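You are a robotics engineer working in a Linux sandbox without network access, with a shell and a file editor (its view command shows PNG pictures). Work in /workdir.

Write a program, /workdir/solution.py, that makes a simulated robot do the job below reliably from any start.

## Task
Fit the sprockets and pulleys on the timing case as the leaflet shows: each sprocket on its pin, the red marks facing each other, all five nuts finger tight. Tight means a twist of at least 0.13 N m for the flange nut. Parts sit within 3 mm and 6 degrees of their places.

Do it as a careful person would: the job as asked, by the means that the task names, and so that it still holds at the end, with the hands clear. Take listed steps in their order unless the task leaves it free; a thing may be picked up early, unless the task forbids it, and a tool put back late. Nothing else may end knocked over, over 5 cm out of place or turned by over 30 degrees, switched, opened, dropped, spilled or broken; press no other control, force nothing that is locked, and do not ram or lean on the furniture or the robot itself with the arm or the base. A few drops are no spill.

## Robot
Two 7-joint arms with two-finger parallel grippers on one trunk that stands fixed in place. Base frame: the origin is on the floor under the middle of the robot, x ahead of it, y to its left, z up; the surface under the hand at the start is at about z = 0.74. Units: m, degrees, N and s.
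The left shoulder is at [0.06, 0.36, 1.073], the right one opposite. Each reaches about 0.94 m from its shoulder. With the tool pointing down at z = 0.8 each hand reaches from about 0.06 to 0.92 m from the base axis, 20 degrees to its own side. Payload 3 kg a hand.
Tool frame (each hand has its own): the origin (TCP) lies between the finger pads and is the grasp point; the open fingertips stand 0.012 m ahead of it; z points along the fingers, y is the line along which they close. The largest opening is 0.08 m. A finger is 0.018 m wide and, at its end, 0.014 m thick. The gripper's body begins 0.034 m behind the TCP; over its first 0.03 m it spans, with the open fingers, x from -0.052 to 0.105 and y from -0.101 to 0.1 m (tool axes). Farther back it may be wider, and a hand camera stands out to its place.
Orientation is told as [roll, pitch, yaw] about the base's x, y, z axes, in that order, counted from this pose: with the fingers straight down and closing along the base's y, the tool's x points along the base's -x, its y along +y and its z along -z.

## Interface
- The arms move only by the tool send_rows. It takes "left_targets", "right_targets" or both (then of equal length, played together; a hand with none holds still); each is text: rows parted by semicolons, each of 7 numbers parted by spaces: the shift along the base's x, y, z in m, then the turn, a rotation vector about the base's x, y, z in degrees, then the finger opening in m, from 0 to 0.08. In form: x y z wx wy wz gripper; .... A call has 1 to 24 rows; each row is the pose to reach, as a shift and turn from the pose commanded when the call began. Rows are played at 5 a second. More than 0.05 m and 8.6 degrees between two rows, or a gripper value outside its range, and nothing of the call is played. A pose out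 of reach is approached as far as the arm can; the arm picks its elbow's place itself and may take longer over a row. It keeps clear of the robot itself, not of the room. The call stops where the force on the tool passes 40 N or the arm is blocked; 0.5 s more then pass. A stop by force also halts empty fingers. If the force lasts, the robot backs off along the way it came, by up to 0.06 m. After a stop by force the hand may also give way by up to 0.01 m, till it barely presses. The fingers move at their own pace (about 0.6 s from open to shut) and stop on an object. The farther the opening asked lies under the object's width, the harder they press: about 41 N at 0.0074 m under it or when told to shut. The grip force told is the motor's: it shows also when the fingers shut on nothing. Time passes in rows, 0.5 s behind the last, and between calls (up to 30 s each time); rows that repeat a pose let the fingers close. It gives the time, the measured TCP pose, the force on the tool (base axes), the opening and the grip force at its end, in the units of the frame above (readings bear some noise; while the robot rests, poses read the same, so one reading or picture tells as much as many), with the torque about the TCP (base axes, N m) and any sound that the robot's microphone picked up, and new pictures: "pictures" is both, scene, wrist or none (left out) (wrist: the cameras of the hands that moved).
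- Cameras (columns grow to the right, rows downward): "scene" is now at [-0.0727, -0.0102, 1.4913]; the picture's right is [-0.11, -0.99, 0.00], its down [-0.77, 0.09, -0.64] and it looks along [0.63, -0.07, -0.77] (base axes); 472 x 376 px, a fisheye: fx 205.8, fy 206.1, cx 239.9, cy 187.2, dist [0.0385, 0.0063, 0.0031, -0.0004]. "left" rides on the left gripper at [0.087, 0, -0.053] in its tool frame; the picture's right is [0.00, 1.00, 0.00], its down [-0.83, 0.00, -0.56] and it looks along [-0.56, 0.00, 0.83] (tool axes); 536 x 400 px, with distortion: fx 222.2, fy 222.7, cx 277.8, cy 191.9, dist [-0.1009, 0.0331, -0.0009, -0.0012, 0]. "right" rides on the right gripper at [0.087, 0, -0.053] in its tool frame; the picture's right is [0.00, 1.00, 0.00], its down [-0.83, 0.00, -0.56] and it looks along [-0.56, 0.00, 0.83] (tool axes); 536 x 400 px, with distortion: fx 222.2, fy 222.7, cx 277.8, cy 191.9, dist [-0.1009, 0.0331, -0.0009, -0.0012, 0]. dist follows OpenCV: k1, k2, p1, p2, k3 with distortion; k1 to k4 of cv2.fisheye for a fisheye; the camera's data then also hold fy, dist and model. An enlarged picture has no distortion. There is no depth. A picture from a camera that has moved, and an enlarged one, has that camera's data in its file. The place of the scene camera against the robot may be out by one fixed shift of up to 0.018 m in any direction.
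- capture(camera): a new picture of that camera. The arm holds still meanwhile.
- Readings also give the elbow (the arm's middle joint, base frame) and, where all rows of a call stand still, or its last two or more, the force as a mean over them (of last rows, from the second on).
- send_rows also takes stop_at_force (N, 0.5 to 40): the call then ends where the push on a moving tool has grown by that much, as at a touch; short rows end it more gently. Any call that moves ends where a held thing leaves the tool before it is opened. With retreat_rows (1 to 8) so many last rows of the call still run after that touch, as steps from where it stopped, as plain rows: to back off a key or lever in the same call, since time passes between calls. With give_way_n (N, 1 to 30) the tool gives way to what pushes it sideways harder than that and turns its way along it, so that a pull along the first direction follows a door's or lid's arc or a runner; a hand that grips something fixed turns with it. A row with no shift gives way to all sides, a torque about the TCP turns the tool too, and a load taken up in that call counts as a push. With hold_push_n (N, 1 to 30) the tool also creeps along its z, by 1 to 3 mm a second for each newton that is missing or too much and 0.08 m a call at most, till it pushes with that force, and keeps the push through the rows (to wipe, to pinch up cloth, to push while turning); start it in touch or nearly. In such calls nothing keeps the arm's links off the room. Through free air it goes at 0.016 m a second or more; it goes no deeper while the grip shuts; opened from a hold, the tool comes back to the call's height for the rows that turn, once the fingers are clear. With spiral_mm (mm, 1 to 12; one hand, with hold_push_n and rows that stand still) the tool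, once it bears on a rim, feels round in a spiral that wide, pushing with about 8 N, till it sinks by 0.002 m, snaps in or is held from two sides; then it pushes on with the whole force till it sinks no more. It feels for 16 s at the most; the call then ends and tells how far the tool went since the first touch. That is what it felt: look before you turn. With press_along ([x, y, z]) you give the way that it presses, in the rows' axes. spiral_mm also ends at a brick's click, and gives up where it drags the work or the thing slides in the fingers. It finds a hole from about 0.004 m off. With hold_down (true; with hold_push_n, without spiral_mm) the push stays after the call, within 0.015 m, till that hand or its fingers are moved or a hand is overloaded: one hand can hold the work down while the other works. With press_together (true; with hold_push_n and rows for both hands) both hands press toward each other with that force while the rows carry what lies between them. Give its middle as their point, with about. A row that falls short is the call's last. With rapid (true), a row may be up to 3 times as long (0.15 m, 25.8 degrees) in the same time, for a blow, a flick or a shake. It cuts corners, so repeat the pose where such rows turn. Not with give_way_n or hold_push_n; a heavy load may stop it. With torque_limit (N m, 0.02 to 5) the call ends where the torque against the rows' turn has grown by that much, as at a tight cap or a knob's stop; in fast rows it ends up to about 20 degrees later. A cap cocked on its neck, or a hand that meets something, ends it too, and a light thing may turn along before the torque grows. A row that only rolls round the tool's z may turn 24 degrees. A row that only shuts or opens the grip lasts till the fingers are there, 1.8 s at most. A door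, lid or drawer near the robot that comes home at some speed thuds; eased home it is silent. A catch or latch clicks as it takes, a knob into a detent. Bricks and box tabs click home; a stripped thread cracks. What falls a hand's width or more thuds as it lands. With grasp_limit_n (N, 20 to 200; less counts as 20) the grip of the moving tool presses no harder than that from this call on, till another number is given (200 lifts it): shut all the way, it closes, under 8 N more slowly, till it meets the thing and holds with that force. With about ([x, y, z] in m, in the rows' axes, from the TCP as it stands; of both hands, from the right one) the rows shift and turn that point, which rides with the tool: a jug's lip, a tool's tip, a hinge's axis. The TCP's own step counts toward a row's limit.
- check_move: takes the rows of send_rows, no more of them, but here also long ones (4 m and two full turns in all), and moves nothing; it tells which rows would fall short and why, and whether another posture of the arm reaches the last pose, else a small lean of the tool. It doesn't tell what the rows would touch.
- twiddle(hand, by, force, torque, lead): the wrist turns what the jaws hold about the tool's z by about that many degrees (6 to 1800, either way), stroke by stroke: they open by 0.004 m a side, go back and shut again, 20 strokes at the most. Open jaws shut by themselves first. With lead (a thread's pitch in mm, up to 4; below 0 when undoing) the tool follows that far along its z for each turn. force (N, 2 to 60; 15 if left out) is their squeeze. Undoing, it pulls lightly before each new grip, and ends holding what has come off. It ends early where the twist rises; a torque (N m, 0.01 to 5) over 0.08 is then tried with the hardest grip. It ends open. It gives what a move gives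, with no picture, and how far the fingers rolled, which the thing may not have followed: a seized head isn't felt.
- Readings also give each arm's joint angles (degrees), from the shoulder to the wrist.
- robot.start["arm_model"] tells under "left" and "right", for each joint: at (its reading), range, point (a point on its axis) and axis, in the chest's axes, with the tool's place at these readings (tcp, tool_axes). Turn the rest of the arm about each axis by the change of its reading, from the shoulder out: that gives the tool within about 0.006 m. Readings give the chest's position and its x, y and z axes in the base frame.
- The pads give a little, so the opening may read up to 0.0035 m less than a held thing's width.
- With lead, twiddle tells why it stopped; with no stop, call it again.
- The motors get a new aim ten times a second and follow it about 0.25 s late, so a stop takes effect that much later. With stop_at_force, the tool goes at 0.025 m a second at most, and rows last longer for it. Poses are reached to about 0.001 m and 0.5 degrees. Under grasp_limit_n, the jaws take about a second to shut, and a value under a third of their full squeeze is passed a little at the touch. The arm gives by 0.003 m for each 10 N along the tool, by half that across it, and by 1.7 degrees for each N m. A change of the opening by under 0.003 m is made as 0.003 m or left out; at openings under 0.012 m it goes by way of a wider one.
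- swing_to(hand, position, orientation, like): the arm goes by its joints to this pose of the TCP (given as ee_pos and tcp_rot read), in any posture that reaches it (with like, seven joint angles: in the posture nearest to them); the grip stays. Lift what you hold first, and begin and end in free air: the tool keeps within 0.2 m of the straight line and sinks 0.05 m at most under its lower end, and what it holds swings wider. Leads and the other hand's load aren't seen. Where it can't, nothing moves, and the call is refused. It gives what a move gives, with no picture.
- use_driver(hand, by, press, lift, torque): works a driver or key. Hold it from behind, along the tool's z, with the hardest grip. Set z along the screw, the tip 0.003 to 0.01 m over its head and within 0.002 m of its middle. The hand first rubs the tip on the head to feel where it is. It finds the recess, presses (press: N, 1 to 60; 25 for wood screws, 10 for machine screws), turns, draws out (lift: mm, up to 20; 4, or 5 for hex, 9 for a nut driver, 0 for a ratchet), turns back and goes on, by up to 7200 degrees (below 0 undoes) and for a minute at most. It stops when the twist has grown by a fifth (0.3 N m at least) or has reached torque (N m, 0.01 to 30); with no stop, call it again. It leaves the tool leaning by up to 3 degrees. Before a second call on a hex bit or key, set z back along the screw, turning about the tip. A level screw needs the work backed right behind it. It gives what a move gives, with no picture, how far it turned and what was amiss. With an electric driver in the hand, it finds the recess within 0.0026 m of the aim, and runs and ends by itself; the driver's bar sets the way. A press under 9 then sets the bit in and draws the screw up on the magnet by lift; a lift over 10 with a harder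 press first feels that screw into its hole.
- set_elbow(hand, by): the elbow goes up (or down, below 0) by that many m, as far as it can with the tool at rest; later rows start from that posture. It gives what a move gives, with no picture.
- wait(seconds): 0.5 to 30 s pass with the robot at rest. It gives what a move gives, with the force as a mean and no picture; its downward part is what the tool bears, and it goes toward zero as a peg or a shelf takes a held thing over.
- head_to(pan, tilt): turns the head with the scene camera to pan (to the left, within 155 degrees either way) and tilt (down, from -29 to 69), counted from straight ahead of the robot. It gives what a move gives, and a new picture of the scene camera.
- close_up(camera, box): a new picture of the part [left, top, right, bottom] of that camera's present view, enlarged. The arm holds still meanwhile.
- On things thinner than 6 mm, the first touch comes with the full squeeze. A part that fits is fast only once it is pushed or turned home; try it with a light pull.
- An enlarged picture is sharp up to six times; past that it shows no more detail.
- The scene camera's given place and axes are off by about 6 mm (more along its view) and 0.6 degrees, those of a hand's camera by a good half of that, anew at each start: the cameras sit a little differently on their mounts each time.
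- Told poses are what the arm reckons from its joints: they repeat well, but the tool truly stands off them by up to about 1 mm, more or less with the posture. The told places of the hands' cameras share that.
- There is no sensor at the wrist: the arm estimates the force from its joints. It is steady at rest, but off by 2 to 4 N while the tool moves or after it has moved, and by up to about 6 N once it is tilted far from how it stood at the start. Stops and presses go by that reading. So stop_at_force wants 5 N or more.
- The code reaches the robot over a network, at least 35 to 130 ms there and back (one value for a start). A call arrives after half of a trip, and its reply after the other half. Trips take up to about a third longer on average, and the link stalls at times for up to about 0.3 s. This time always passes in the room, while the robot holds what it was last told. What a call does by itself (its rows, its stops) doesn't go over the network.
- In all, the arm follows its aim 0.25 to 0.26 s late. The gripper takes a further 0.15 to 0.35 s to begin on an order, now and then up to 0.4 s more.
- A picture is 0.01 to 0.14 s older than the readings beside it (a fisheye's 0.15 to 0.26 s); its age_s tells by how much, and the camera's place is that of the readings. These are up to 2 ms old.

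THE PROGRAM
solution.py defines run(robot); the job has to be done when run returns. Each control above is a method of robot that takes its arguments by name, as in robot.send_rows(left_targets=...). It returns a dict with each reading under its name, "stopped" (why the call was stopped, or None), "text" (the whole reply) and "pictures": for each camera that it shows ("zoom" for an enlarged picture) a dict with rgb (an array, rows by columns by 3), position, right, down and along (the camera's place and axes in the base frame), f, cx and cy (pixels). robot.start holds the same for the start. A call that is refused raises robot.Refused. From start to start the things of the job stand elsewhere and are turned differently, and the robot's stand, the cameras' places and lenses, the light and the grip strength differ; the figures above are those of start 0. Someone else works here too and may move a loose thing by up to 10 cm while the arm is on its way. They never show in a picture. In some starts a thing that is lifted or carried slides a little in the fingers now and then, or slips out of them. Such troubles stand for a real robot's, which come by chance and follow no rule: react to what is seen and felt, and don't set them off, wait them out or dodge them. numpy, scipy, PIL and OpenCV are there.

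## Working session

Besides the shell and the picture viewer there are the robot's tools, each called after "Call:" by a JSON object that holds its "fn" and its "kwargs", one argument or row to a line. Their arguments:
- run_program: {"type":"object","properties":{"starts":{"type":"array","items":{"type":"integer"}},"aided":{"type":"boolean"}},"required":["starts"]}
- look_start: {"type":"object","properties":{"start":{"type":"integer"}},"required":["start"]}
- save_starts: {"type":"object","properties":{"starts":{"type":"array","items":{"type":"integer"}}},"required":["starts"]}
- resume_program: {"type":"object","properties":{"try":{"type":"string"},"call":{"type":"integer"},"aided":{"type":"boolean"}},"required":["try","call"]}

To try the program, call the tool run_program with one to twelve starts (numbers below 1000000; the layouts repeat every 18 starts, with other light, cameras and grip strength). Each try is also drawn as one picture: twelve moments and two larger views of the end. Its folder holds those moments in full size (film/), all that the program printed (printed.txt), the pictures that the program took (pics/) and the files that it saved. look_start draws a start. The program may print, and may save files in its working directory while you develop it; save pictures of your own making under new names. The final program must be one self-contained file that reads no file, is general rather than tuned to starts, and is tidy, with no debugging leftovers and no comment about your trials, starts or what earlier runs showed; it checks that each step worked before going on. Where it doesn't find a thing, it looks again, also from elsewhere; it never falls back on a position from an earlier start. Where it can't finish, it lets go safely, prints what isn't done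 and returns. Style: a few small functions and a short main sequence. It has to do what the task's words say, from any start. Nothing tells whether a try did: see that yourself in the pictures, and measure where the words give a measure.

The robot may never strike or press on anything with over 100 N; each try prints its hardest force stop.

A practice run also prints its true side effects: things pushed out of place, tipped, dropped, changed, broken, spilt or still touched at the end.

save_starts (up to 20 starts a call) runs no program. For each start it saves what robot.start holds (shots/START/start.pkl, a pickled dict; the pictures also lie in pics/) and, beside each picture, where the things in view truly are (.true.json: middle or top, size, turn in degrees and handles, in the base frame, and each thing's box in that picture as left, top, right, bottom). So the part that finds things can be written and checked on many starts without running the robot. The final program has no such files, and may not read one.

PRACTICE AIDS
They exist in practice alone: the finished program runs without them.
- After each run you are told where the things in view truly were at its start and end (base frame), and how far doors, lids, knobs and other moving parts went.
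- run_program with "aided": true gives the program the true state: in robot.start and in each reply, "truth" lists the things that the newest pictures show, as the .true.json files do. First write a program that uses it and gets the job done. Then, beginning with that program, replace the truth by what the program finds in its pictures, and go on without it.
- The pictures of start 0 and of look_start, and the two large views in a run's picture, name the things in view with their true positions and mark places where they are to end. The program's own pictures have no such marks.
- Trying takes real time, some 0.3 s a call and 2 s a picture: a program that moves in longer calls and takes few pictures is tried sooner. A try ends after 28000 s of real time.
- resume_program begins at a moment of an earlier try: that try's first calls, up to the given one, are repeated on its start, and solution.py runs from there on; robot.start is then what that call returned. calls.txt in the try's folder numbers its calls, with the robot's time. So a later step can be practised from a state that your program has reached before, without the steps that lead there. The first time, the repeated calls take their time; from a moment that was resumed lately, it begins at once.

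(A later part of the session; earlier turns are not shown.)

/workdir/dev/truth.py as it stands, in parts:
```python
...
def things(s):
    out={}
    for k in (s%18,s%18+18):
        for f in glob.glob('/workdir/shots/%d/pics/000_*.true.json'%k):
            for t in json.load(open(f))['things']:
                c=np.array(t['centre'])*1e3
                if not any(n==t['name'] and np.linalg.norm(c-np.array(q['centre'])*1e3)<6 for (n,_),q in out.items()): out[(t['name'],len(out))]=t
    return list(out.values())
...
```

```bash
cd /workdir; sed -n 760,1100p dev/main.py; cat dev/hooks.py; cat dev/short.py; cat dev/build.sh
```

```text
        room = [clearance(pose, 80, walls) for pose in np.linspace(start, goal, 30)]
        if min(room) < min(room[0], room[-1], 12) - 1:
            front = min(walls[:, 0].min() - 150, 600)
            for pose in (start, goal):
                hand.go(np.r_[min(pose[0], front), pose[1:]])
        hand.go(goal, rest=rest)

    def park(self, hand):
        goal = np.array([350, hand.shoulder[1] * 1.5, OVERVIEW, 0, 0])
        if np.linalg.norm(hand.pose[:3] - goal[:3]) > 10:
            self.travel(hand, goal)

    def use(self, hand):
        """Get the other hand out of this one's way."""
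        for other in self.hands:
            if other is not hand:
                self.park(other)
        return hand

    def overview(self):
        """Pictures of the whole table, from somewhat different places each time."""
        shift_x, shift_y = ((0, 0), (35, 50), (-40, -50))[self.surveys % 3]
        self.surveys, views = self.surveys + 1, []
        for hand in sorted(self.hands, key=lambda h: h.pose[2]):
            own, side = [], np.sign(self.use(hand).shoulder[1])
            for x, y, tilt in ((420, 145, 0), (690, 145, 0), (690, 445, 0), (420, 445, 0)):
                self.travel(hand, np.array([x + shift_x, side * y + shift_y, OVERVIEW, 0, tilt]), rest=1)
                own.append(hand.look())
            maps = [view.from_above() for view in own]
            hand.table_tint = np.median(np.vstack([tint(image)[seen & (abs(MAP_Y) < 500)] for image, seen in maps]), 0)
            views += own
        return views

    def survey(self, views=None):
        charts = [Chart(view) for view in views or self.overview()]
        self.bench.map_furniture(charts)
        self.bench.find_parts(charts)

    def calibrate(self, hand):
        """Measure, from several sides of the studs, where the case is and how the camera sits on the hand."""
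        def mount(values):
            return hand.told_mount @ rigid(Rotation.from_rotvec(values[8:], degrees=True).as_matrix(), values[5:8])

        def place(values, view):
            return np.linalg.inv(view.tool @ mount(values)) @ frame(values[:5])

        views, side = [], np.sign(self.use(hand).shoulder[1])
        for x, height, turn, tilt in ((-50, 200, 0, 20), (-50, 135, 85, 0), (-70, 200, 40, -20), (-70, 135, 0, -20),
                                      (-50, 200, -45, 0), (-50, 135, -95, 0)):
            pose = chain(self.bench.case, (x, -60, height, 0, tilt))
            pose[3] = hand.bearing(pose) + side * turn
            self.travel(hand, pose, rest=3)
            views.append(hand.look())
        values, share = align(views, CASE, place, np.r_[self.bench.case, np.zeros(6)],
                              (5, 5, 2, 1, 0, 3, 3, 3, .4, .4, .4), search=(12, 12))
        if share < 0.4:
            raise Trouble(f'the {hand.side} camera does not make out the studs')
        hand.mount, hand.case = mount(values), values[:5]

    def prepare(self):
        """Find the case, calibrate both cameras on it and find the parts."""
        for hand in self.hands:
            hand.go(at_height(hand.pose, OVERVIEW))
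        while self.bench.case is None:
            if self.surveys == 3:
                raise Trouble('the timing case is not to be seen')
            views = self.overview()
            self.bench.case = find_case(views)
        self.bench.map_furniture([Chart(view) for view in views])
        for hand in self.hands[::-1]:
            self.calibrate(hand)
        self.bench.case = np.mean([hand.case for hand in self.hands], 0)
        self.survey(views)

    def examine(self, hand, kind, guesses, search):
        """The exact pose of a part that is near one of the guesses, or None if it isn't there."""
        view = hand.look(guesses[0][:3] + (0, 0, kind.height / 2), kind.radius + 20)
        pose, share = max((recognise(view, kind, standing, guess, (9, 9, 0, 5, 0), (search, search))
                           for guess in guesses), key=lambda fit: fit[1])
        return pose if share > 0.42 else None

    def choose(self, seat):
        """Go to a loose part for this seat, and look at it until the plan for it stands."""
        bench, goal = self.bench, chain(self.bench.case, seat.pose)
        parts = sorted((p for p in bench.loose if p.kind is seat.kind), key=lambda p: np.hypot(*(p.pose - goal)[:2]))
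        part, plan = next(((p, plan) for p in parts for plan in [make_plan(bench, self.hands, p, seat)] if plan), (None, None))
        if plan is None:
            bench.misses += parts
            raise Trouble('none can be reached' if parts else 'none is to be seen')
        for _ in range(3):
            hand = self.use(plan.hand)
            hand.jaws = plan.opening
            self.travel(hand, at_height(holding(part.pose, plan.grasp), TRAVEL - 12), rest=3)
            guesses = [at_height(part.pose, z + hand.case[2] - bench.case[2]) for z in bench.heights(part.kind, part.pose)]
            found = Part(part.kind, self.examine(hand, part.kind, guesses, 7 if part.kind is PIN else 14))
            if found.pose is None:
                bench.misses.append(part)
                raise Trouble('it is not where it was seen')
            bench.loose = [found if p is part else p for p in bench.loose]
            part, plan = found, make_plan(bench, self.hands, found, seat)
            if plan is None:
                raise Trouble('it cannot be gripped where it is')
            if plan.hand is hand:
                return part, plan
        raise Trouble('neither hand suits')

    def pick(self, part, plan):
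        """Take the part up. Returns the grasp that came about."""
        hand, kind, goal = plan.hand, part.kind, holding(part.pose, plan.grasp)
        hand.jaws = plan.opening
        self.travel(hand, at_height(goal, hand.pose[2]))
        hand.settle(at_height(goal, goal[2] + kind.height - min(kind.tips) + 5))
        seen = self.examine(hand, kind, [part.pose], 2)
        if seen is None or np.hypot(*(seen - part.pose)[:2]) > 2.5:
            raise Trouble('it has been moved')
        hand.move(goal, stride=5, rest=2, stop_at_force=10)
        if hand.pose[2] > goal[2] + 3:
            raise Trouble('the fingers met something on the way down')
        if hand.pose[2] > goal[2] + 0.6:
            hand.move(at_height(goal, hand.pose[2] + 0.2), rest=1)
        if hand.set_jaws(0) or not -4 < hand.opening - kind.grip < 2.5:
            raise Trouble('the fingers did not get hold of it')
        grasp = plan.grasp + (0, 0, hand.pose[2] - goal[2], 0, 0)
        hand.load, self.bench.loose = (kind, grasp), [p for p in self.bench.loose if p is not part]
        hand.go(at_height(goal, TRAVEL), stride=20)
        return grasp

    def held(self, hand, kind, grasp):
        """How the part sits in the fingers now."""
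        if hand.opening < kind.grip - 4:
            raise Trouble('it slipped out of the fingers')
        middle = apply(hand.tool @ np.linalg.inv(grasp_frame(grasp)), (0, 0, kind.height / 2))
        view = hand.look(middle, kind.radius + 14)
        seen, share = align([view], kind.solids, in_hand, grasp, (1, .3, .5, 3 * (kind.key is not None), 1), search=(0, 3))
        return seen if share > 0.3 else grasp

    def insert(self, hand, seat, pose, grasp):
        """Lower the part until it is home; a nut, until it sits on the end of the thread."""
        goal = holding(pose, grasp)
        entry = goal[2] + seat.entry - seat.pose[2]
        home = entry - 1.3 if seat.kind is NUT else goal[2] + max(0, 12 - grasp[2]) * (seat.kind is WASHER)
        hand.settle(at_height(goal, entry + 4))
        for _ in range(6):
            before = hand.pose[2]
            hand.move(at_height(goal, home - 2), stride=5, rest=1, stop_at_force=8 if seat.kind is NUT else 14)
            if seat.kind is NUT:
                hand.play([hand.pose] * 2, hold_push_n=8, spiral_mm=3)
                if abs(hand.pose[2] - home) > 3.5:
                    break
                return
            if hand.pose[2] < home + 1.7:
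                return
            if hand.pose[2] < before - 1:
                continue
            if hand.pose[2] > entry - 3:
                hand.play([hand.pose] * 2, hold_push_n=8, spiral_mm=3)
                goal[:2] = hand.pose[:2]
            else:
                for turn in (5, -5, 10, -10):
                    hand.move(at_height(goal, hand.pose[2]) + (0, 0, 0, turn, 0), rest=2, hold_push_n=6)
        raise Trouble('it does not go home')

    def tighten(self, hand):
        for _ in range(4):
            stopped = hand.read(self.robot.twiddle(hand=hand.side, by=1080, lead=PITCH, torque=TWIST))
            hand.aim, hand.jaws = hand.tool, hand.opening
            if stopped:
                return
        raise Trouble('it does not come tight')

    def inspect(self, hand, seat):
        """The pose of the part on this seat, home or not; None if there is none."""
        pose = chain(hand.case, seat.pose)
        view = hand.look(pose[:3] + (0, 0, seat.kind.height / 2), seat.kind.radius + 16)
        seen, share = max((recognise(view, seat.kind, standing, pose + (0, 0, up, 0, 0), (.4, .4, 2, 5, 0), (0, 0))
                           for up in range(0, 13, 4)), key=lambda fit: fit[1])
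        return seen if share > 0.42 else None

    def seated(self, hand, seat):
        """Whether the picture shows the part at its place."""
        pose, seen = chain(hand.case, seat.pose), self.inspect(hand, seat)
        if seen is None or abs(seen[2] - pose[2]) > 2.5:
            return False
        return seat.kind not in (CAM, CRANK) or abs(wrap(seen[3] - pose[3])) < 5

    def release(self, hand):
        hand.load = None
        hand.set_jaws(min(80, hand.opening + 7))
        hand.go(at_height(hand.pose, max(hand.pose[2], TRAVEL - 12)), stride=20, rest=2)

    def set_down(self, hand, pose):
        """Put what the hand holds on the table."""
        kind, grasp = hand.load
        goal = holding(pose, grasp)
        self.travel(hand, at_height(goal, TRAVEL))
        hand.go(at_height(goal, goal[2] + 15), stride=25)
        hand.move(at_height(goal, goal[2] - 2), stride=3, stop_at_force=6)
        self.release(hand)
        self.bench.loose.append(Part(kind, pose))

    def carry(self, seat):
        """Move one part for this seat: onto it, or to where it is easier to take. True if it is on."""
        part, plan = self.choose(seat)
        hand, kind, pose = plan.hand, seat.kind, plan.put
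        grasp = self.pick(part, plan)
        if plan.seat is None:
            self.set_down(hand, pose)
            return False
        pose = np.r_[chain(hand.case, seat.pose)[:3], pose[3:]]
        self.travel(hand, at_height(holding(pose, grasp), TRAVEL), rest=2)
        grasp = self.held(hand, kind, grasp)
        grasp[4] = plan.grasp[4]
        self.insert(hand, seat, pose, grasp)
        if kind is NUT:
            self.tighten(hand)
        self.release(hand)
        if not self.seated(hand, seat):
            raise Trouble('it is not at its place')
        return True

    def let_go(self):
        """Empty both hands, putting what they still hold on a free spot."""
        for hand in self.hands:
            with suppress(Trouble, self.robot.Refused):
                if hand.load and hand.opening > 3:
                    spot = self.bench.free_spot(None)
                    spot[3] = hand.bearing(spot) - hand.load[1][3]
                    self.set_down(hand, spot)
            with suppress(Trouble, self.robot.Refused):
                self.release(hand)

    def fit(self, seat):
        for _ in range(6):
            try:
                if self.carry(seat):
                    self.bench.fitted.append(seat)
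                    return
            except (Trouble, self.robot.Refused) as trouble:
                print(f'{seat.kind.name} for the {seat.where} stud: {trouble}')
                self.let_go()
                self.survey()
        raise Trouble('too many attempts')


def run(robot):
    fitter = Fitter(robot)
    try:
        fitter.prepare()
        for seat in SEATS:
            fitter.fit(seat)
    except Trouble as trouble:
        print('Stopped:', trouble)
    for hand in fitter.hands:
        fitter.park(hand)


# ================= development hooks
import pickle as _pk, time as _tm, traceback as _tb
np.set_printoptions(precision=2, suppress=True, linewidth=220)
_LOG = open('log.txt', 'w'); _S = dict(n=0, clock=0, calls=0, t0=_tm.time())
def log(*a): print('%7.1f %5.0f c%-4d' % (_S['clock'], _tm.time() - _S['t0'], _S['calls']), *a, file=_LOG, flush=True)
class _Proxy:
    def __init__(s, r): s.__dict__['_r'] = r
    def __getattr__(s, k):
        v = getattr(s._r, k)
        if k in ('start', 'Refused'): return v
        def f(**kw):
            r = v(**kw); _S['calls'] += 1; _S['clock'] = r.get('clock', _S['clock'])
            side = kw.get('hand') or kw.get('camera') or ('left' if 'left_targets' in kw else 'right')
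            if k != 'close_up' and side + '_ee_pos' in r:
                o = {a: b for a, b in kw.items() if 'targets' not in a}
                extra = [l for l in r['text'].split('\n') if l.strip() and not l.startswith(('clock', 'left_', 'right_', 'chest', 'head pan', 'left joints', 'right joints', 'truth', 'stopped', 'stops so far'))]
                log('    ', k[:4], side[0], len(kw.get(side + '_targets', '').split(';')), np.array(r[side + '_ee_pos']) * 1e3, r[side + '_tcp_rot'], 'F', r[side + '_force'], 'g%.1f' % (r[side + '_opening'] * 1e3), o or '', ('STOP ' + r['stopped'].replace('the force on the tool changed by as much as was asked', 'touch').split('; the commanded')[0]) if r['stopped'] else '', extra or '')
            _truth(r)
            return r
        return f
_T = {}
def _truth(r):
    t = r.get('truth')
    if not t: return
    for q in (t['things'] if isinstance(t, dict) else t):
        if 'centre' not in q: continue
        key = (q['name'], tuple(q['centre']), q.get('tilt'))
        if key not in _T:
            if _S['n'] > 8: log('      truth', q['name'], np.array(q['centre']) * 1e3, q.get('yaw'), 'tilt', q.get('tilt'))
            _T[key] = 1
_vi = View.__init__
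def _view_init(s, hand, picture):
    _vi(s, hand, picture); s.n = _S['n']; _S['n'] += 1
    _pk.dump(dict(picture=picture, side=hand.side, pose=hand.pose, told=hand.told_mount, mount=hand.mount, case=hand.case, opening=hand.opening), open('v%03d.pkl' % s.n, 'wb'))
View.__init__ = _view_init
_al = align
def align(views, solids, place, guess, doubt, search=(0, 0)):
    v, share = _al(views, solids, place, guess, doubt, search)
    log('  align v%03d' % views[0].n, place.__name__, len(solids), v, 'd', (v - np.array(guess, float))[:5], 'share %.2f' % share)
    if len(views) == 1:
        w = views[0]; im = cv2.resize(w.image.astype('u1'), None, fx=2, fy=2, interpolation=cv2.INTER_CUBIC)
        for u in w.trace(solids, place(v, w))[1]: cv2.circle(im, (int(u[0] * 2 + 1), int(u[1] * 2 + 1)), 1, (255, 0, 255), -1)
        cv2.imwrite('o%03d.jpg' % w.n, im[::-1, ::-1, ::-1])
    return v, share
def _wrap(cls, name, show):
    f = getattr(cls, name)
    def g(s, *a, **k):
        try: r = f(s, *a, **k)
        except Trouble as t: log('TROUBLE in', name, t); raise
        log(name.upper(), show(s, a, r)); return r
    setattr(cls, name, g)
_wrap(Bench, 'find_parts', lambda s, a, r: ' '.join('%s(%.0f,%.0f)' % (p.kind.name[:5], *p.pose[:2]) for p in s.loose) + ' tall ' + str([(p.min(0).round(), p.max(0).round()) for p in s.tall]))
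_wrap(Fitter, 'choose', lambda s, a, r: '%s->%s %s %s grasp %s open %s put %s direct %s' % (a[0].kind.name, a[0].where, r[0].pose, r[1].hand.side, r[1].grasp, r[1].opening, r[1].put, r[1].seat is not None))
_wrap(Fitter, 'carry', lambda s, a, r: '%s->%s %s' % (a[0].kind.name, a[0].where, r))
_run = run
def run(robot):
    try: (globals().get('experiment') or _run)(_Proxy(robot))
    except SystemExit: log("GAVE UP")
    except Exception: log(_tb.format_exc()); print(_tb.format_exc()[-300:])
    log('END')


_tighten = Fitter.tighten
def _short(self, hand):
    if len(self.bench.fitted) == 14: return _tighten(self, hand)
    hand.read(self.robot.twiddle(hand=hand.side, by=60, lead=PITCH, torque=TWIST))
    hand.aim, hand.jaws = hand.tool, hand.opening
Fitter.tighten = _short
_seated = Fitter.seated
Fitter.seated = lambda s, h, seat: _seated(s, h, seat) or seat.kind is NUT
_S['troubles'] = 0
_lg = Fitter.let_go
def _let_go(s):
    _S['troubles'] += 1
    if _S['troubles'] > 4: raise SystemExit
    _lg(s)
Fitter.let_go = _let_go
#!/bin/bash
cd /workdir/dev; cat main.py hooks.py "$@" > ../solution.py; python3 -m pyflakes main.py 2>/dev/null; python3 -m py_compile ../solution.py
```

```bash
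cd /workdir; ls pics | head -80; ls runs; ls runs/016_start3 | head -20; ls shots/6; cat dev/truth.py dev/redo.py dev/off1.py dev/ov.py dev/tr.sh; nproc; free -g
```

```text
a1.png
a2.png
a3.png
a4.png
a5.png
a6.png
a7.png
leaflet.png
m1.png
m5.png
m9.png
mos.png
o.png
sv0.png
t.png
t1.png
t2.png
002_start1
003_start0
004_start0
005_start0
007_start0
008_start0
009_start0
010_start0
011_start0
011_start1
011_start10
011_start11
011_start2
011_start3
011_start4
011_start5
011_start6
011_start7
011_start8
011_start9
012_start0
013_start0
014_start0
015_start0
016_start1
016_start12
016_start13
016_start14
016_start15
016_start2
016_start3
016_start4
016_start5
calls.txt
film
film.png
log.txt
o020.jpg
o021.jpg
o022.jpg
o023.jpg
o024.jpg
o025.jpg
o034.jpg
o035.jpg
o036.jpg
o037.jpg
o038.jpg
o039.jpg
o040.jpg
o041.jpg
o042.jpg
o043.jpg
pics
start.pkl
import json,numpy as np,glob
def things(s):
    out={}
    for k in (s%18,s%18+18):
        for f in glob.glob('/workdir/shots/%d/pics/000_*.true.json'%k):
            for t in json.load(open(f))['things']:
                c=np.array(t['centre'])*1e3
                if not any(n==t['name'] and np.linalg.norm(c-np.array(q['centre'])*1e3)<6 for (n,_),q in out.items()): out[(t['name'],len(out))]=t
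    return list(out.values())
if __name__=='__main__':
    for s in range(18):
        T=things(s); print(s,len(T),' '.join('%s(%d,%d)'%(t['name'].split()[0][:3]+t['name'].split()[-1][:1],t['centre'][0]*1e3,t['centre'][1]*1e3) for t in T))
# helpers to re-run alignments offline
import sys,pickle; from main import *
np.set_printoptions(precision=2,suppress=True,linewidth=220)
class H: pass
def view(d,n):
    p=pickle.load(open('%s/v%03d.pkl'%(d,n),'rb')); h=H(); h.side=p['side']; h.pose=p['pose']; h.told_mount=p['told']; h.mount=p['mount']; h.case=p['case']; h.opening=p['opening']; h.table_tint=None
    return View(h,p['picture'])
def overlay(w,solids,model,f=2):
    im=cv2.resize(w.image.astype('u1'),None,fx=f,fy=f,interpolation=cv2.INTER_CUBIC)
    for u in w.trace(solids,model)[1]: cv2.circle(im,(int(u[0]*f+f/2),int(u[1]*f+f/2)),1,(255,0,255),-1)
    return im[::-1,::-1].copy()
import sys,time,pickle; from main import *
from truth import things
np.set_printoptions(precision=1,suppress=True,linewidth=220)
class R: pass
def setup(s):
    r=R(); r.start=pickle.load(open('../shots/%d/start.pkl'%s,'rb')); F=Fitter(r); V=[]
    for k in range(8):
        p=pickle.load(open('../runs/011_start%d/s%d.pkl'%(s,k),'rb')); h=F.hands[k//4]; h.pose=np.r_[p['tcp']*1e3,0,0]; V.append(View(h,p))
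    for h,own in zip(F.hands,(V[:4],V[4:])):
        maps=[v.from_above(TABLE) for v in own]
        h.table_tint=np.median(np.vstack([tint(image)[seen & (abs(MAP_Y) < 500)] for image, seen in maps]), 0)
    return F,V
if __name__=='__main__':
  for s in map(int,sys.argv[1:]):
    t0=time.time(); F,V=setup(s); F.bench.case=find_case(V); t1=time.time(); F.survey(V); t2=time.time(); T=things(s)
    err=[min(np.hypot(*(np.array(t['centre'][:2])*1e3-p.pose[:2])) for t in T if t['name']==p.kind.name) for p in F.bench.loose]
    print(s,F.bench.case,len(err),np.array(err),'tall',[(p.min(0),p.max(0)) for p in F.bench.tall],'t %.1f %.1f'%(t1-t0,t2-t1))
    out=[]
    for seat in SEATS:
        goal=chain(F.bench.case,seat.pose); parts=sorted((p for p in F.bench.loose if p.kind is seat.kind),key=lambda p:np.hypot(*(p.pose-goal)[:2]))
        if not parts: out.append('none'); continue
        pl=make_plan(F.bench,F.hands,parts[0],seat)
        out.append(seat.kind.name[:5]+':'+('FAIL' if pl is None else '%s%s%d/%d'%(pl.hand.side[0],'' if pl.seat else '*t%d,'%pl.grasp[4],holding(parts[0].pose,pl.grasp)[3],holding(pl.put,pl.grasp)[3])))
        F.bench.loose=[p for p in F.bench.loose if p is not parts[0]]; F.bench.fitted.append(seat)
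    print('   ',' '.join(out),'t %.1f'%(time.time()-t2))
import sys,cv2,numpy as np
# usage: ov.py cols scale run_start:n ...
cols=int(sys.argv[1]); sc=float(sys.argv[2]); ims=[]
for a in sys.argv[3:]:
    r,s,ns=a.split(':')
    for n in ns.split(','):
        im=cv2.imread('/workdir/runs/%s_start%s/o%03d.jpg'%(r,s,int(n))); im=cv2.resize(im,(int(1072*sc),int(800*sc)),interpolation=cv2.INTER_AREA)
        cv2.putText(im,s+':'+n,(5,25),0,0.8,(0,255,255),2); ims.append(im)
while len(ims)%cols: ims.append(ims[0]*0)
cv2.imwrite('/workdir/pics/t.png',np.vstack([np.hstack(ims[i:i+cols]) for i in range(0,len(ims),cols)]))
#!/bin/bash
# tr.sh run start before
grep -B${3:-6} "TROUBLE in carry\|Traceback" /workdir/runs/$1_start$2/log.txt | sed 's/^ *//; s/  */ /g; s/ tall \[.*//' | cut -c1-${4:-200}
2
               total        used        free      shared  buff/cache   available
Mem:               3           0           3           0           0           3
Swap:              0           0           0
```

View /workdir/start0/pics/000_scene.png

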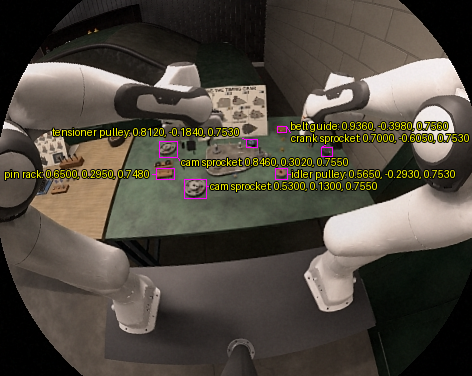

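```bash
cd /workdir/dev; python3 truth.py; python3 - <<'E'
from truth import things
for t in things(6): print(t)
E
```

```text
0 16 drip(781,140) cams(530,130) sprw(718,338) drip(671,192) cams(846,302) sprw(722,283) cras(700,-605) belg(936,-398) idlp(565,-293) tenp(812,-184) flan(746,-351) flan(649,-434) flan(765,-528) flan(843,-382) flan(637,-347) pinr(650,295)
1 16 drip(620,517) cams(440,337) sprw(642,384) drip(732,48) cams(672,198) sprw(664,333) cras(449,-454) belg(681,-448) idlp(581,-348) tenp(386,-36) flan(718,-564) flan(694,-146) flan(772,-302) flan(653,-263) flan(462,-79) pinr(550,345)
2 17 drip(761,415) cams(450,204) sprw(627,440) drip(710,371) cams(680,278) sprw(633,385) cras(737,-500) belg(767,-370) idlp(673,-152) tenp(599,-281) flan(453,76) flan(441,-420) flan(392,-40) flan(840,-211) flan(537,-465) pinr(550,395) guir(767,-370)
3 17 drip(360,149) cams(471,382) sprw(642,523) drip(807,420) cams(642,353) sprw(635,467) cras(593,-225) belg(782,-233) idlp(700,-4) tenp(418,70) flan(589,-109) flan(448,-97) flan(514,-292) flan(486,23) flan(706,-168) pinr(550,495) wasr(639,495)
4 16 drip(734,350) cams(515,155) sprw(676,416) drip(790,154) cams(840,337) sprw(681,360) cras(597,-283) belg(773,-345) idlp(716,-222) tenp(458,-89) flan(766,-515) flan(706,-427) flan(891,-335) flan(605,-369) flan(546,-363) pinr(600,345)
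5 17 drip(447,73) cams(529,220) sprw(668,382) drip(655,166) cams(809,388) sprw(657,327) cras(544,-201) belg(706,-422) idlp(673,-283) tenp(682,-198) flan(454,-124) flan(415,-373) flan(619,-506) flan(806,-336) flan(807,-239) guir(706,-422) timl(871,20)
6 17 drip(688,130) cams(508,147) sprw(686,385) cams(711,241) sprw(684,329) cras(582,-327) belg(850,-342) idlp(679,-551) tenp(581,-220) flan(541,-86) flan(608,-451) flan(780,-160) flan(706,-281) flan(800,-71) pinr(600,345) wasr(685,357) drip(383,185)
7 17 drip(644,418) cams(380,97) sprw(645,325) drip(545,184) cams(752,306) sprw(646,269) cras(394,-374) belg(713,-273) idlp(811,-289) tenp(634,-384) flan(464,-68) flan(550,-179) flan(633,-280) flan(619,-472) flan(431,-310) guir(713,-273) wasr(646,297)
8 16 drip(608,493) cams(445,121) sprw(768,308) drip(747,126) cams(601,214) sprw(743,257) cras(644,-412) belg(676,-288) idlp(709,-182) tenp(560,-419) flan(390,-381) flan(817,-426) flan(765,-400) flan(410,-50) flan(554,-507) guir(676,-288)
9 16 drip(631,492) cams(454,238) sprw(764,424) drip(673,450) cams(625,325) sprw(775,369) cras(496,-6) belg(728,-246) idlp(544,-367) tenp(705,-71) flan(912,-261) flan(470,-191) flan(637,-172) flan(445,-137) flan(469,-83) pinr(550,445)
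10 17 drip(806,434) cams(475,218) sprw(725,487) drip(555,350) cams(660,324) sprw(746,435) cras(526,-220) belg(744,-279) idlp(460,-23) tenp(639,-462) flan(785,20) flan(530,-25) flan(611,-202) flan(739,-145) pinr(600,445) guir(744,-279) flan(453,-235)
11 17 drip(658,360) cams(357,281) sprw(668,508) drip(751,254) cams(577,313) sprw(687,456) cras(529,-63) belg(715,-250) idlp(620,-226) tenp(383,-133) flan(410,-29) flan(546,-284) flan(748,-349) flan(651,-145) flan(908,-189) guir(715,-250) timl(879,63)
12 16 drip(549,345) cams(484,127) sprw(774,192) drip(901,263) cams(660,127) sprw(773,136) cras(578,-330) belg(784,-491) idlp(498,-224) tenp(920,-421) flan(723,-363) flan(699,-308) flan(768,-377) flan(700,-595) flan(595,-426) pinr(600,245)
13 16 drip(528,113) cams(428,239) sprw(681,402) drip(555,268) cams(806,421) sprw(684,346) cras(618,-118) belg(779,-284) idlp(697,-406) tenp(436,-243) flan(868,-176) flan(488,-25) flan(665,-179) flan(649,-275) flan(789,-170) wasr(682,374)
14 16 drip(583,292) cams(428,187) sprw(790,488) drip(548,363) cams(720,277) sprw(776,434) cras(535,-408) belg(833,-286) idlp(694,-444) tenp(740,-138) flan(628,-276) flan(750,-219) flan(515,-320) flan(589,-86) flan(729,-285) pinr(600,445)
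15 16 drip(616,442) cams(497,219) sprw(674,390) drip(807,90) cams(798,263) sprw(679,334) cras(773,-284) belg(882,-381) idlp(565,-260) tenp(655,-505) flan(609,-187) flan(710,-433) flan(656,-392) flan(497,-146) flan(611,-359) pinr(600,345)
16 17 drip(690,276) cams(477,299) sprw(688,516) drip(445,438) cams(789,378) sprw(676,461) cras(497,-209) belg(753,-185) idlp(766,-63) tenp(471,-38) flan(554,-103) flan(813,-416) flan(749,-315) flan(654,-203) flan(675,-403) pinr(600,445) wasr(682,488)
17 16 drip(612,426) cams(473,224) sprw(745,414) drip(740,533) cams(700,227) sprw(739,359) cras(631,-221) belg(729,-386) idlp(543,-353) tenp(912,-291) flan(689,-158) flan(492,-91) flan(724,-494) flan(731,2) flan(610,-312) guir(729,-386)
{'name': 'drive pin', 'centre': [0.688, 0.13, 0.744], 'size': [0.008, 0.008, 0.024], 'yaw': 93.0, 'tilt': 90, 'foot_top_z': [0.739, 0.749]}
{'name': 'cam sprocket', 'centre': [0.508, 0.147, 0.755], 'size': [0.104, 0.104, 0.03], 'yaw': -146.0, 'tilt': 0, 'foot_top_z': [0.74, 0.77], 'box': [166, 212, 189, 233]}
{'name': 'sprocket washer', 'centre': [0.686, 0.385, 0.756], 'size': [0.036, 0.036, 0.005], 'yaw': -92.0, 'tilt': 0, 'foot_top_z': [0.754, 0.759]}
{'name': 'cam sprocket', 'centre': [0.711, 0.241, 0.755], 'size': [0.104, 0.104, 0.03], 'yaw': -91.0, 'tilt': 0, 'foot_top_z': [0.74, 0.77], 'box': [150, 186, 169, 204]}
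{'name': 'sprocket washer', 'centre': [0.684, 0.329, 0.756], 'size': [0.036, 0.036, 0.005], 'yaw': -92.0, 'tilt': 0, 'foot_top_z': [0.754, 0.759]}
{'name': 'crank sprocket', 'centre': [0.582, -0.327, 0.753], 'size': [0.052, 0.052, 0.026], 'yaw': 123.0, 'tilt': 0, 'foot_top_z': [0.74, 0.766], 'box': [265, 188, 276, 199]}
{'name': 'belt guide', 'centre': [0.85, -0.342, 0.756], 'size': [0.056, 0.056, 0.004], 'yaw': -115.0, 'tilt': 0, 'foot_top_z': [0.754, 0.758], 'box': [253, 158, 263, 164]}
{'name': 'idler pulley', 'centre': [0.679, -0.551, 0.753], 'size': [0.056, 0.056, 0.026], 'yaw': 164.0, 'tilt': 0, 'foot_top_z': [0.74, 0.766], 'box': [297, 170, 308, 180]}
{'name': 'tensioner pulley', 'centre': [0.581, -0.22, 0.753], 'size': [0.056, 0.056, 0.026], 'yaw': 100.0, 'tilt': 0, 'foot_top_z': [0.74, 0.766], 'box': [245, 192, 257, 203]}
{'name': 'flange nut', 'centre': [0.541, -0.086, 0.746], 'size': [0.022, 0.022, 0.013], 'yaw': -138.0, 'tilt': 0, 'foot_top_z': [0.74, 0.753]}
{'name': 'flange nut', 'centre': [0.608, -0.451, 0.746], 'size': [0.022, 0.022, 0.013], 'yaw': -157.0, 'tilt': 0, 'foot_top_z': [0.74, 0.753]}
{'name': 'flange nut', 'centre': [0.78, -0.16, 0.746], 'size': [0.022, 0.022, 0.013], 'yaw': -86.0, 'tilt': 0, 'foot_top_z': [0.74, 0.753]}
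{'name': 'flange nut', 'centre': [0.706, -0.281, 0.746], 'size': [0.022, 0.022, 0.013], 'yaw': 107.0, 'tilt': 0, 'foot_top_z': [0.74, 0.753]}
{'name': 'flange nut', 'centre': [0.8, -0.071, 0.746], 'size': [0.022, 0.022, 0.013], 'yaw': 7.0, 'tilt': 0, 'foot_top_z': [0.74, 0.753]}
{'name': 'pin rack', 'centre': [0.6, 0.345, 0.748], 'size': [0.088, 0.052, 0.016], 'yaw': -90.0, 'tilt': 0, 'foot_top_z': [0.74, 0.756], 'box': [129, 207, 148, 222]}
{'name': 'washer rest', 'centre': [0.685, 0.357, 0.747], 'size': [0.104, 0.048, 0.014], 'yaw': -92.0, 'tilt': 0, 'foot_top_z': [0.74, 0.754], 'box': [129, 197, 149, 208]}
{'name': 'drive pin', 'centre': [0.383, 0.185, 0.752], 'size': [0.008, 0.008, 0.024], 'yaw': 152.0, 'tilt': 0, 'foot_top_z': [0.74, 0.764]}
```

```bash
cd /workdir; tail -30 runs/016_start3/log.txt | cut -c1-420; sed -n '366,376p' runs/016_start3/calls.txt | cut -c1-200; tail -12 runs/016_start4/log.txt | cut -c1-420
```

```text
  926.6  1182 c408       send l 8 [ 690.   145.1 1090.4] [-0.2, 0.2, 0.0] F [-1.9, 0.8, 1.8] g47.5   
  929.2  1185 c410       send l 9 [ 690.2  444.8 1089.6] [-0.2, 0.1, -0.1] F [-2.5, 0.0, 3.1] g47.5   
  931.5  1187 c412       send l 8 [ 420.3  444.7 1089.5] [-0.2, 0.0, 0.0] F [-1.1, 1.3, 1.8] g47.5   
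  932.9  1189 c414       send l 3 [ 349.6  540.  1090.1] [-0.4, 0.0, -0.1] F [-1.0, 0.4, 2.4] g47.5   
  935.9  1191 c415       send r 12 [ 419.4 -144.7 1090. ] [-0.2, 0.1, 0.3] F [0.3, 0.4, 0.3] g50.5   
  938.4  1194 c417       send r 8 [ 690.  -144.8 1090.3] [-0.1, 0.1, 0.3] F [0.7, 1.2, 0.9] g50.5   
  941.0  1197 c419       send r 9 [ 689.6 -445.2 1090.6] [-0.1, 0.1, 0.3] F [0.6, 1.8, 1.1] g50.5   
  943.3  1200 c421       send r 8 [ 419.7 -444.7 1090.2] [-0.1, 0.0, 0.3] F [1.7, 0.8, 0.3] g50.5   
  943.3  1202 c422  FIND_PARTS  tall [(array([771., -59.], dtype=float32), array([982., 365.], dtype=float32)), (array([ 829., -488.], dtype=float32), array([ 981., -365.], dtype=float32))]
  943.3  1202 c422  TROUBLE in choose none is to be seen
  943.3  1202 c422  TROUBLE in carry none is to be seen
  946.7  1205 c423       send l 2 [ 349.9  540.1 1090. ] [-0.2, 0.1, 0.0] F [-2.2, 0.9, 2.1] g54.5   
  947.9  1206 c424       send l 3 [ 349.9  540.1 1090. ] [-0.2, 0.1, 0.0] F [-2.2, 0.9, 2.2] g54.5   
  949.3  1207 c425       send r 2 [ 420.1 -444.7 1090.2] [-0.1, 0.1, 0.3] F [1.1, 1.3, 0.3] g57.5   
  950.5  1208 c426       send r 3 [ 420.2 -444.7 1090.2] [-0.1, 0.1, 0.3] F [1.1, 1.3, 0.4] g57.5   
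  951.7  1209 c427       send r 3 [ 349.4 -540.  1090.2] [0.1, 0.0, 0.4] F [1.4, 1.6, 0.0] g57.5   
  954.5  1212 c428       send l 11 [ 454.8  194.5 1089.7] [-0.1, 0.2, 0.0] F [-1.3, 0.8, 1.8] g54.5   
  957.0  1215 c430       send l 8 [ 725.5  195.  1089.2] [-0.2, 0.1, -0.1] F [-1.6, 0.7, 2.3] g54.5   
  959.4  1218 c432       send l 9 [ 725.   495.2 1089.7] [-0.2, 0.2, 0.0] F [-2.2, 0.2, 2.4] g54.5   
  961.8  1221 c434       send l 8 [ 454.9  494.7 1090.2] [-0.2, 0.0, 0.0] F [0.6, 0.1, 2.0] g54.5   
  963.1  1223 c436       send l 3 [ 350.4  540.1 1090. ] [-0.2, -0.1, -0.1] F [-0.7, 0.5, 2.2] g54.5   
  966.3  1226 c437       send r 13 [ 454.8  -95.2 1090.2] [0.0, -0.1, 0.2] F [0.8, 0.8, 0.0] g57.5   
  968.8  1229 c439       send r 8 [ 724.9  -95.6 1089.8] [0.0, -0.1, 0.2] F [0.7, 0.3, -0.2] g57.5   
  971.3  1231 c441       send r 9 [ 724.3 -395.3 1090.2] [0.1, -0.2, 0.2] F [1.5, 1.5, 0.9] g57.5   
  973.6  1234 c443       send r 8 [ 454.9 -395.2 1090. ] [0.0, -0.2, 0.2] F [1.0, -0.3, 0.8] g57.5   
  973.6  1237 c444  FIND_PARTS  tall [(array([771., -53.], dtype=float32), array([981., 364.], dtype=float32)), (array([ 829., -505.], dtype=float32), array([ 989., -365.], dtype=float32))]
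  973.6  1237 c444  TROUBLE in choose none is to be seen
  973.6  1237 c444  TROUBLE in carry none is to be seen
  973.6  1237 c444  GAVE UP
  973.6  1237 c444  END
366 607.7 s send_rows
367 609.1 s send_rows
368 610.3 s send_rows
369 614.6 s send_rows
370 676.7 s twiddle
371 738.5 s twiddle
372 805.4 s twiddle
373 875.9 s twiddle
374 877.2 s send_rows
375 878.4 s send_rows
376 879.7 s send_rows
  750.9   927 c367    align v083 standing 2 [726.93 -67.54 793.95   0.1    0.  ] d [-0.08  0.13  0.22  0.    0.  ] share 0.54
  750.9   927 c367    align v083 standing 3 [726.75 -67.67 794.11 110.59   0.  ] d [-0.18 -0.13  0.16 -0.51  0.  ] share 0.58
  750.9   927 c367    align v083 standing 2 [726.89 -67.71 797.03   0.1    0.  ] d [-0.12 -0.04 -0.7   0.    0.  ] share 0.29
  750.9   927 c367    align v083 standing 3 [ 726.94  -67.78  795.98 -117.11    0.  ] d [ 0.06 -0.07 -1.05 -0.21  0.  ] share 0.30
  750.9   927 c367    align v083 standing 2 [727.05 -67.54 802.32   0.1    0.  ] d [0.04 0.13 0.59 0.   0.  ] share 0.15
  750.9   927 c367    align v083 standing 3 [727.03 -67.61 803.13 106.53   0.  ] d [-0.01 -0.07  0.8   1.44  0.  ] share 0.18
  750.9   927 c367    align v083 standing 2 [726.77 -67.82 806.37   0.1    0.  ] d [-0.24 -0.16  0.64  0.    0.  ] share 0.17
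  750.9   928 c367    align v083 standing 3 [726.74 -67.83 806.32   0.42   0.  ] d [-0.03 -0.01 -0.05  0.32  0.  ] share 0.12
  750.9   928 c367  CARRY flange nut->idler True
  752.3   929 c368       send r 1 [725.9 -67.3 871.5] [0.3, 0.7, 127.2] F [0.1, 0.2, -1.9] g34.6   
  756.2   931 c369       send r 17 [ 349.1 -539.8 1090.2] [0.3, -0.5, 0.0] F [0.8, 1.0, -1.6] g34.6   
  756.2   931 c369  END
```

```bash
cd /workdir; grep -h "twid" runs/016_start{3,4,5,13,14}/log.txt | grep "1080" | cut -c1-600; grep -B6 -m1 "1080" runs/016_start3/log.txt | cut -c1-260
```

```text
  676.7   924 c370       twid r 1 [675.8  82.5 813.5] [-0.1, -0.7, -70.8] F [1.0, -0.3, 0.7] g26.7 {'hand': 'right', 'by': 1080, 'lead': 1.5, 'torque': 0.3}  ['fingers rolled: 1000.0', 'strokes: 7']
  738.5   993 c371       twid r 1 [676.1  82.6 809.8] [-0.4, -0.4, -71.3] F [0.9, 0.7, 0.2] g27.8 {'hand': 'right', 'by': 1080, 'lead': 1.5, 'torque': 0.3}  ['fingers rolled: 900.0', 'strokes: 6']
  805.4  1056 c372       twid r 1 [675.7  83.3 808.6] [-0.4, -0.3, -71.7] F [1.5, 1.6, 0.6] g27.5 {'hand': 'right', 'by': 1080, 'lead': 1.5, 'torque': 0.3}  ['fingers rolled: 900.0', 'strokes: 6']
  875.9  1135 c373       twid r 1 [675.1  82.9 808.1] [0.0, 0.2, -72.5] F [1.1, 0.5, 0.7] g29.4 {'hand': 'right', 'by': 1080, 'lead': 1.5, 'torque': 0.3}  ['fingers rolled: 900.0', 'strokes: 6']
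  623.6   796 c362       twid r 1 [725.9 -67.  815.2] [0.2, -0.4, -90.3] F [0.6, 0.7, -1.7] g26.6 {'hand': 'right', 'by': 1080, 'lead': 1.5, 'torque': 0.3}  ['fingers rolled: 1010.0', 'strokes: 7']
  683.8   860 c363       twid r 1 [726.  -66.9 811.3] [-0.4, -0.7, -90.8] F [-0.5, 0.8, -2.1] g26.6 {'hand': 'right', 'by': 1080, 'lead': 1.5, 'torque': 0.3}  ['fingers rolled: 900.0', 'strokes: 6']
  748.2   923 c364       twid r 1 [726.  -67.5 809.5] [0.5, 0.7, 127.2] F [-0.3, 1.5, -2.0] g27.7 {'hand': 'right', 'by': 1080, 'lead': 1.5, 'torque': 0.3} STOP the twist at the wrist rose to the torque asked for ['fingers rolled: 441.0', 'strokes: 7']
  637.2   873 c361       twid r 1 [676.  -67.3 815. ] [0.4, -0.6, -100.7] F [0.7, 0.8, -0.2] g26.6 {'hand': 'right', 'by': 1080, 'lead': 1.5, 'torque': 0.3}  ['fingers rolled: 1020.0', 'strokes: 7']
  697.0   940 c362       twid r 1 [676.  -66.8 811.9] [-0.4, -1.2, -101.0] F [0.7, -0.4, -0.2] g26.6 {'hand': 'right', 'by': 1080, 'lead': 1.5, 'torque': 0.3}  ['fingers rolled: 900.0', 'strokes: 6']
  732.8   981 c363       twid r 1 [676.2 -67.3 811.3] [-1.2, -0.7, -41.9] F [0.1, -0.1, -0.6] g27.4 {'hand': 'right', 'by': 1080, 'lead': 1.5, 'torque': 0.3} STOP the twist at the wrist rose to the torque asked for ['fingers rolled: 300.0', 'strokes: 4']
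  792.2  1035 c456       twid r 1 [726.3  32.2 814.4] [-0.5, -0.1, -90.9] F [1.4, -0.2, -0.8] g26.6 {'hand': 'right', 'by': 1080, 'lead': 1.5, 'torque': 0.3}  ['fingers rolled: 1020.0', 'strokes: 7']
  861.6  1119 c457       twid r 1 [726.2  32.  810.5] [0.2, 0.4, -91.3] F [1.1, 0.1, -1.3] g26.6 {'hand': 'right', 'by': 1080, 'lead': 1.5, 'torque': 0.3}  ['fingers rolled: 1080.0', 'strokes: 7']
  929.2  1187 c458       twid r 1 [726.4  31.2 810.8] [0.3, 0.2, -90.5] F [1.2, 1.6, 0.0] g26.6 {'hand': 'right', 'by': 1080, 'lead': 1.5, 'torque': 0.3}  ['fingers rolled: 900.0', 'strokes: 6']
  997.9  1263 c459       twid r 1 [726.3  31.8 810.5] [0.0, 0.2, -89.6] F [0.6, 0.4, -1.3] g27.7 {'hand': 'right', 'by': 1080, 'lead': 1.5, 'torque': 0.3}  ['fingers rolled: 900.0', 'strokes: 6']
  606.7   787 c332       twid r 1 [726.   33.4 815.7] [0.3, -0.2, -80.6] F [0.7, 0.0, -0.7] g26.6 {'hand': 'right', 'by': 1080, 'lead': 1.5, 'torque': 0.3}  ['fingers rolled: 1010.0', 'strokes: 7']
  665.8   851 c333       twid r 1 [725.9  33.1 812.1] [-0.3, -0.5, -81.1] F [-0.3, 1.1, -0.1] g27.7 {'hand': 'right', 'by': 1080, 'lead': 1.5, 'torque': 0.3}  ['fingers rolled: 900.0', 'strokes: 6']
  720.9   907 c334       twid r 1 [726.2  33.  810.3] [0.0, 0.3, 23.4] F [0.1, 0.7, 0.5] g27.1 {'hand': 'right', 'by': 1080, 'lead': 1.5, 'torque': 0.3} STOP the twist at the wrist rose to the torque asked for ['fingers rolled: 456.0', 'strokes: 6']
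  607.7   846 c366       send r 4 [675.5  83.1 823.7] [-0.2, 0.0, 30.0] F [1.2, -0.3, 1.6] g16.2   
  607.7   846 c366        truth flange nut [676.  83. 815.] -60.0 tilt 0
  609.1   848 c367       send r 4 [675.5  83.1 823.7] [-0.2, 0.0, 30.0] F [1.2, -0.3, 1.7] g16.2   
  610.3   850 c368       send r 3 [675.2  82.9 818.8] [0.0, -0.1, 30.0] F [0.9, 2.6, 3.5] g16.2 {'stop_at_force': 8}  
  610.3   850 c368        truth flange nut [676.  83. 810.] -60.0 tilt 0
  614.6   857 c369       send r 2 [675.2  82.9 818.8] [-0.1, -0.4, 30.0] F [1.5, 0.9, 1.3] g16.2 {'hold_push_n': 8, 'spiral_mm': 3} STOP stopped in row 2 (right hand): it sank and bears again, or is held from two sides ['the right tool went since the first tou
  676.7   924 c370       twid r 1 [675.8  82.5 813.5] [-0.1, -0.7, -70.8] F [1.0, -0.3, 0.7] g26.7 {'hand': 'right', 'by': 1080, 'lead': 1.5, 'torque': 0.3}  ['fingers rolled: 1000.0', 'strokes: 7']
```

```bash
cd /workdir; cat > solution.py <<'E'
import numpy as np
def show(tag, r):
    print(tag, r['clock'], np.round(np.array(r['right_ee_pos'])*1e3,1), r['right_tcp_rot'], 'F', r['right_force'], 'T', r['right_torque'], 'g', r['right_opening'], r['right_grasp_force'], 'j7', r['right_joint angles'][6], r['stopped'], [l for l in r['text'].split('\n') if l.startswith(('fingers', 'strokes','sound'))], [ (q['centre'], q['yaw']) for q in (r.get('truth') or {}).get('things',[]) if q['name']=='flange nut' and abs(q['centre'][0]-.676)<.01 and abs(q['centre'][1]-.083)<.01] if isinstance(r.get('truth'),dict) else '')
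def run(robot):
    show('start', robot.start)
    for k in range(2):
        r = robot.twiddle(hand='right', by=1080, lead=1.5, torque=0.3, force=45); show('tw', r)
        if r['stopped']: break
    print(r['text'])
    for k in range(2):
        r = robot.send_rows(right_targets='0 0 0 0 0 0 0; 0 0 0 0 0 0 0'); show('shut', r)
        r = robot.send_rows(right_targets='; '.join(f'0 0 0 0 0 {-3*i} 0' for i in range(1,16)), torque_limit=0.25); show('turn', r)
        r = robot.wait(seconds=0.5); show('wait', r)
        r = robot.send_rows(right_targets='0 0 0 0 0 0 0.027; 0 0 0 0 0 0 0.027'); show('open', r)
    r = robot.send_rows(right_targets='0 0 0.02 0 0 0 0.027; 0 0 0.05 0 0 0 0.027'); show('up', r)
E
```

```text
(no output)
```

Call:
{"fn": "resume_program", "kwargs": {
  "try": "016_start3",
  "call": 371,
  "aided": true
}}

```text
start 3: the program ran to its end; ended at 784 s after 10 calls; force stops 0; side effects: none; picture: runs/017_start3/film.png
truly, at the start (base frame, m): drive pin middle [0.36, 0.149, 0.752], turned 44.0 degrees; cam sprocket middle [0.471, 0.382, 0.755], turned 91.0 degrees; sprocket washer middle [0.642, 0.523, 0.756], turned -96.0 degrees; drive pin middle [0.807, 0.42, 0.752], turned 94.0 degrees; cam sprocket middle [0.642, 0.353, 0.755], turned -90.0 degrees; sprocket washer middle [0.635, 0.467, 0.756], turned -96.0 degrees; crank sprocket middle [0.593, -0.225, 0.753], turned 157.0 degrees; belt guide middle [0.782, -0.233, 0.756], turned -84.0 degrees; idler pulley middle [0.7, -0.004, 0.753], turned -51.0 degrees; tensioner pulley middle [0.418, 0.07, 0.753], turned -148.0 degrees; flange nut middle [0.589, -0.109, 0.746], turned -22.0 degrees; flange nut middle [0.448, -0.097, 0.746], turned 149.0 degrees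; flange nut middle [0.514, -0.292, 0.746], turned -103.0 degrees; flange nut middle [0.486, 0.023, 0.746], turned -17.0 degrees; flange nut middle [0.706, -0.168, 0.746], turned -67.0 degrees; pin rack middle [0.55, 0.495, 0.748], turned -90.0 degrees
truly, at the end (base frame, m): drive pin middle [0.569, 0.213, 0.768], turned 165.0 degrees; cam sprocket middle [0.553, 0.213, 0.783], turned -2.0 degrees; sprocket washer middle [0.553, 0.213, 0.8], turned -126.0 degrees; drive pin middle [0.651, 0.213, 0.768], turned 147.0 degrees; cam sprocket middle [0.667, 0.213, 0.783], turned -178.0 degrees; sprocket washer middle [0.668, 0.213, 0.8], turned -156.0 degrees; crank sprocket middle [0.61, -0.012, 0.781], turned -91.0 degrees; belt guide middle [0.61, -0.013, 0.796], turned -65.0 degrees; idler pulley middle [0.676, 0.083, 0.781], turned -51.0 degrees; tensioner pulley middle [0.544, 0.096, 0.781], turned -158.0 degrees; flange nut middle [0.553, 0.213, 0.818], turned -101.0 degrees; flange nut middle [0.61, -0.012, 0.813], turned 111.0 degrees; flange nut middle [0.676, 0.083, 0.801], turned -60.0 degrees; flange nut middle [0.667, 0.213, 0.818], turned -100.0 degrees; flange nut middle [0.544, 0.096, 0.809], turned -110.0 degrees; timing leaflet middle [0.866, 0.151, 0.873], turned -89.0 degrees
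76.   82.8 809.9] [-0.4, -0.4, -71.3] F [0.9, 0.7, 0.2] T [-0.11, 0.1, -0.18] g 0.0278 0.2 j7 102.7 None ['fingers rolled: 900.0', 'strokes: 6'] 
tw 773.3 [675.8  83.2 808.9] [0.3, 0.6, 86.7] F [0.4, 1.1, 0.2] T [-0.15, 0.2, -0.05] g 0.0265 0.0 j7 -43.3 the twist at the wrist rose to the torque asked for ['fingers rolled: 260.0', 'strokes: 4'] 
clock: 773.3
left_ee_pos: [0.3504, 0.54, 1.0898]
left_tcp_rot: [-0.2, 0.1, 0.0]
left_force: [-1.3, -0.5, 1.5]
left_mean force: [-1.45, -0.57, 1.42]
left_torque: [-0.09, -0.2, -0.06]
left_opening: 0.0335
left_grasp_force: 0.1
left_joint angles: [-33.8, -38.4, 1.7, 151.5, 1.3, 67.1, -33.0]
left_elbow: [-0.0482, 0.2849, 1.3721]
right_ee_pos: [0.6758, 0.0832, 0.8089]
right_tcp_rot: [0.3, 0.6, 86.7]
right_force: [0.4, 1.1, 0.2]
right_mean force: [0.49, 1.25, 0.39]
right_torque: [-0.15, 0.2, -0.05]
right_opening: 0.0265
right_grasp_force: 0.0
right_joint angles: [25.3, 59.3, 16.1, 66.9, -17.1, 56.6, -43.3]
right_elbow: [0.3331, -0.206, 1.166]
chest position: [0.0001, 0.0, 1.073]
chest axes: [[1.0, 0.0, 0.0], [0.0, 1.0, 0.0], [0.0, 0.0, 1.0]]
head pan, tilt: [5.1, 44.9]
fingers rolled: 260.0
strokes: 4
stopped: the twist at the wrist rose to the torque asked for
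shut 774.7 [675.8  83.2 808.9] [0.2, 0.7, 87.0] F [0.4, 1.1, 0.3] T [-0.2, 0.17, 0.12] g 0.0165 43.8 j7 -43.6 None [] 
turn 775.6 [675.8  83.4 808.9] [0.1, 0.7, 86.9] F [1.2, 2.2, 0.3] T [-0.04, 0.13, 0.27] g 0.0165 44.4 j7 -43.3 stopped in row 2 (right hand): the torque grew by the amount asked; the commanded pose is now the measured one [] 
wait 776.7 [675.8  83.4 808.9] [0.2, 0.7, 86.9] F [1.3, 2.1, 0.3] T [-0.02, 0.17, 0.21] g 0.0165 44.0 j7 -43.4 None [] 
open 778.1 [675.8  83.5 808.9] [0.2, 0.7, 86.4] F [0.9, 1.7, 0.4] T [-0.04, 0.17, -0.03] g 0.0273 0.0 j7 -43.0 None [] 
shut 779.5 [675.8  83.4 808.9] [0.2, 0.6, 86.8] F [1.0, 1.4, 0.5] T [0.01, 0.17, 0.23] g 0.0165 44.4 j7 -43.4 None [] 
turn 780.5 [675.8  83.7 808.9] [0.1, 0.6, 86.3] F [2.2, -0.1, 0.5] T [0.07, 0.07, 0.28] g 0.0165 44.4 j7 -42.8 stopped in row 2 (right hand): the torque grew by the amount asked; the commanded pose is now the measured one [] 
wait 781.6 [675.8  83.7 808.9] [0.1, 0.6, 86.3] F [2.1, 0.0, 0.6] T [0.07, 0.07, 0.25] g 0.0165 44.0 j7 -42.8 None [] 
open 783.0 [675.8  83.8 808.8] [0.1, 0.6, 85.8] F [1.4, 0.0, 0.8] T [0.08, 0.06, 0.02] g 0.0267 0.0 j7 -42.4 None [] 
up 784.0 [676.2  82.7 857.9] [0.1, 0.6, 85.8] F [0.5, 0.6, 1.4] T [-0.01, 0.14, -0.11] g 0.0267 0.0 j7 -42.7 None []
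```

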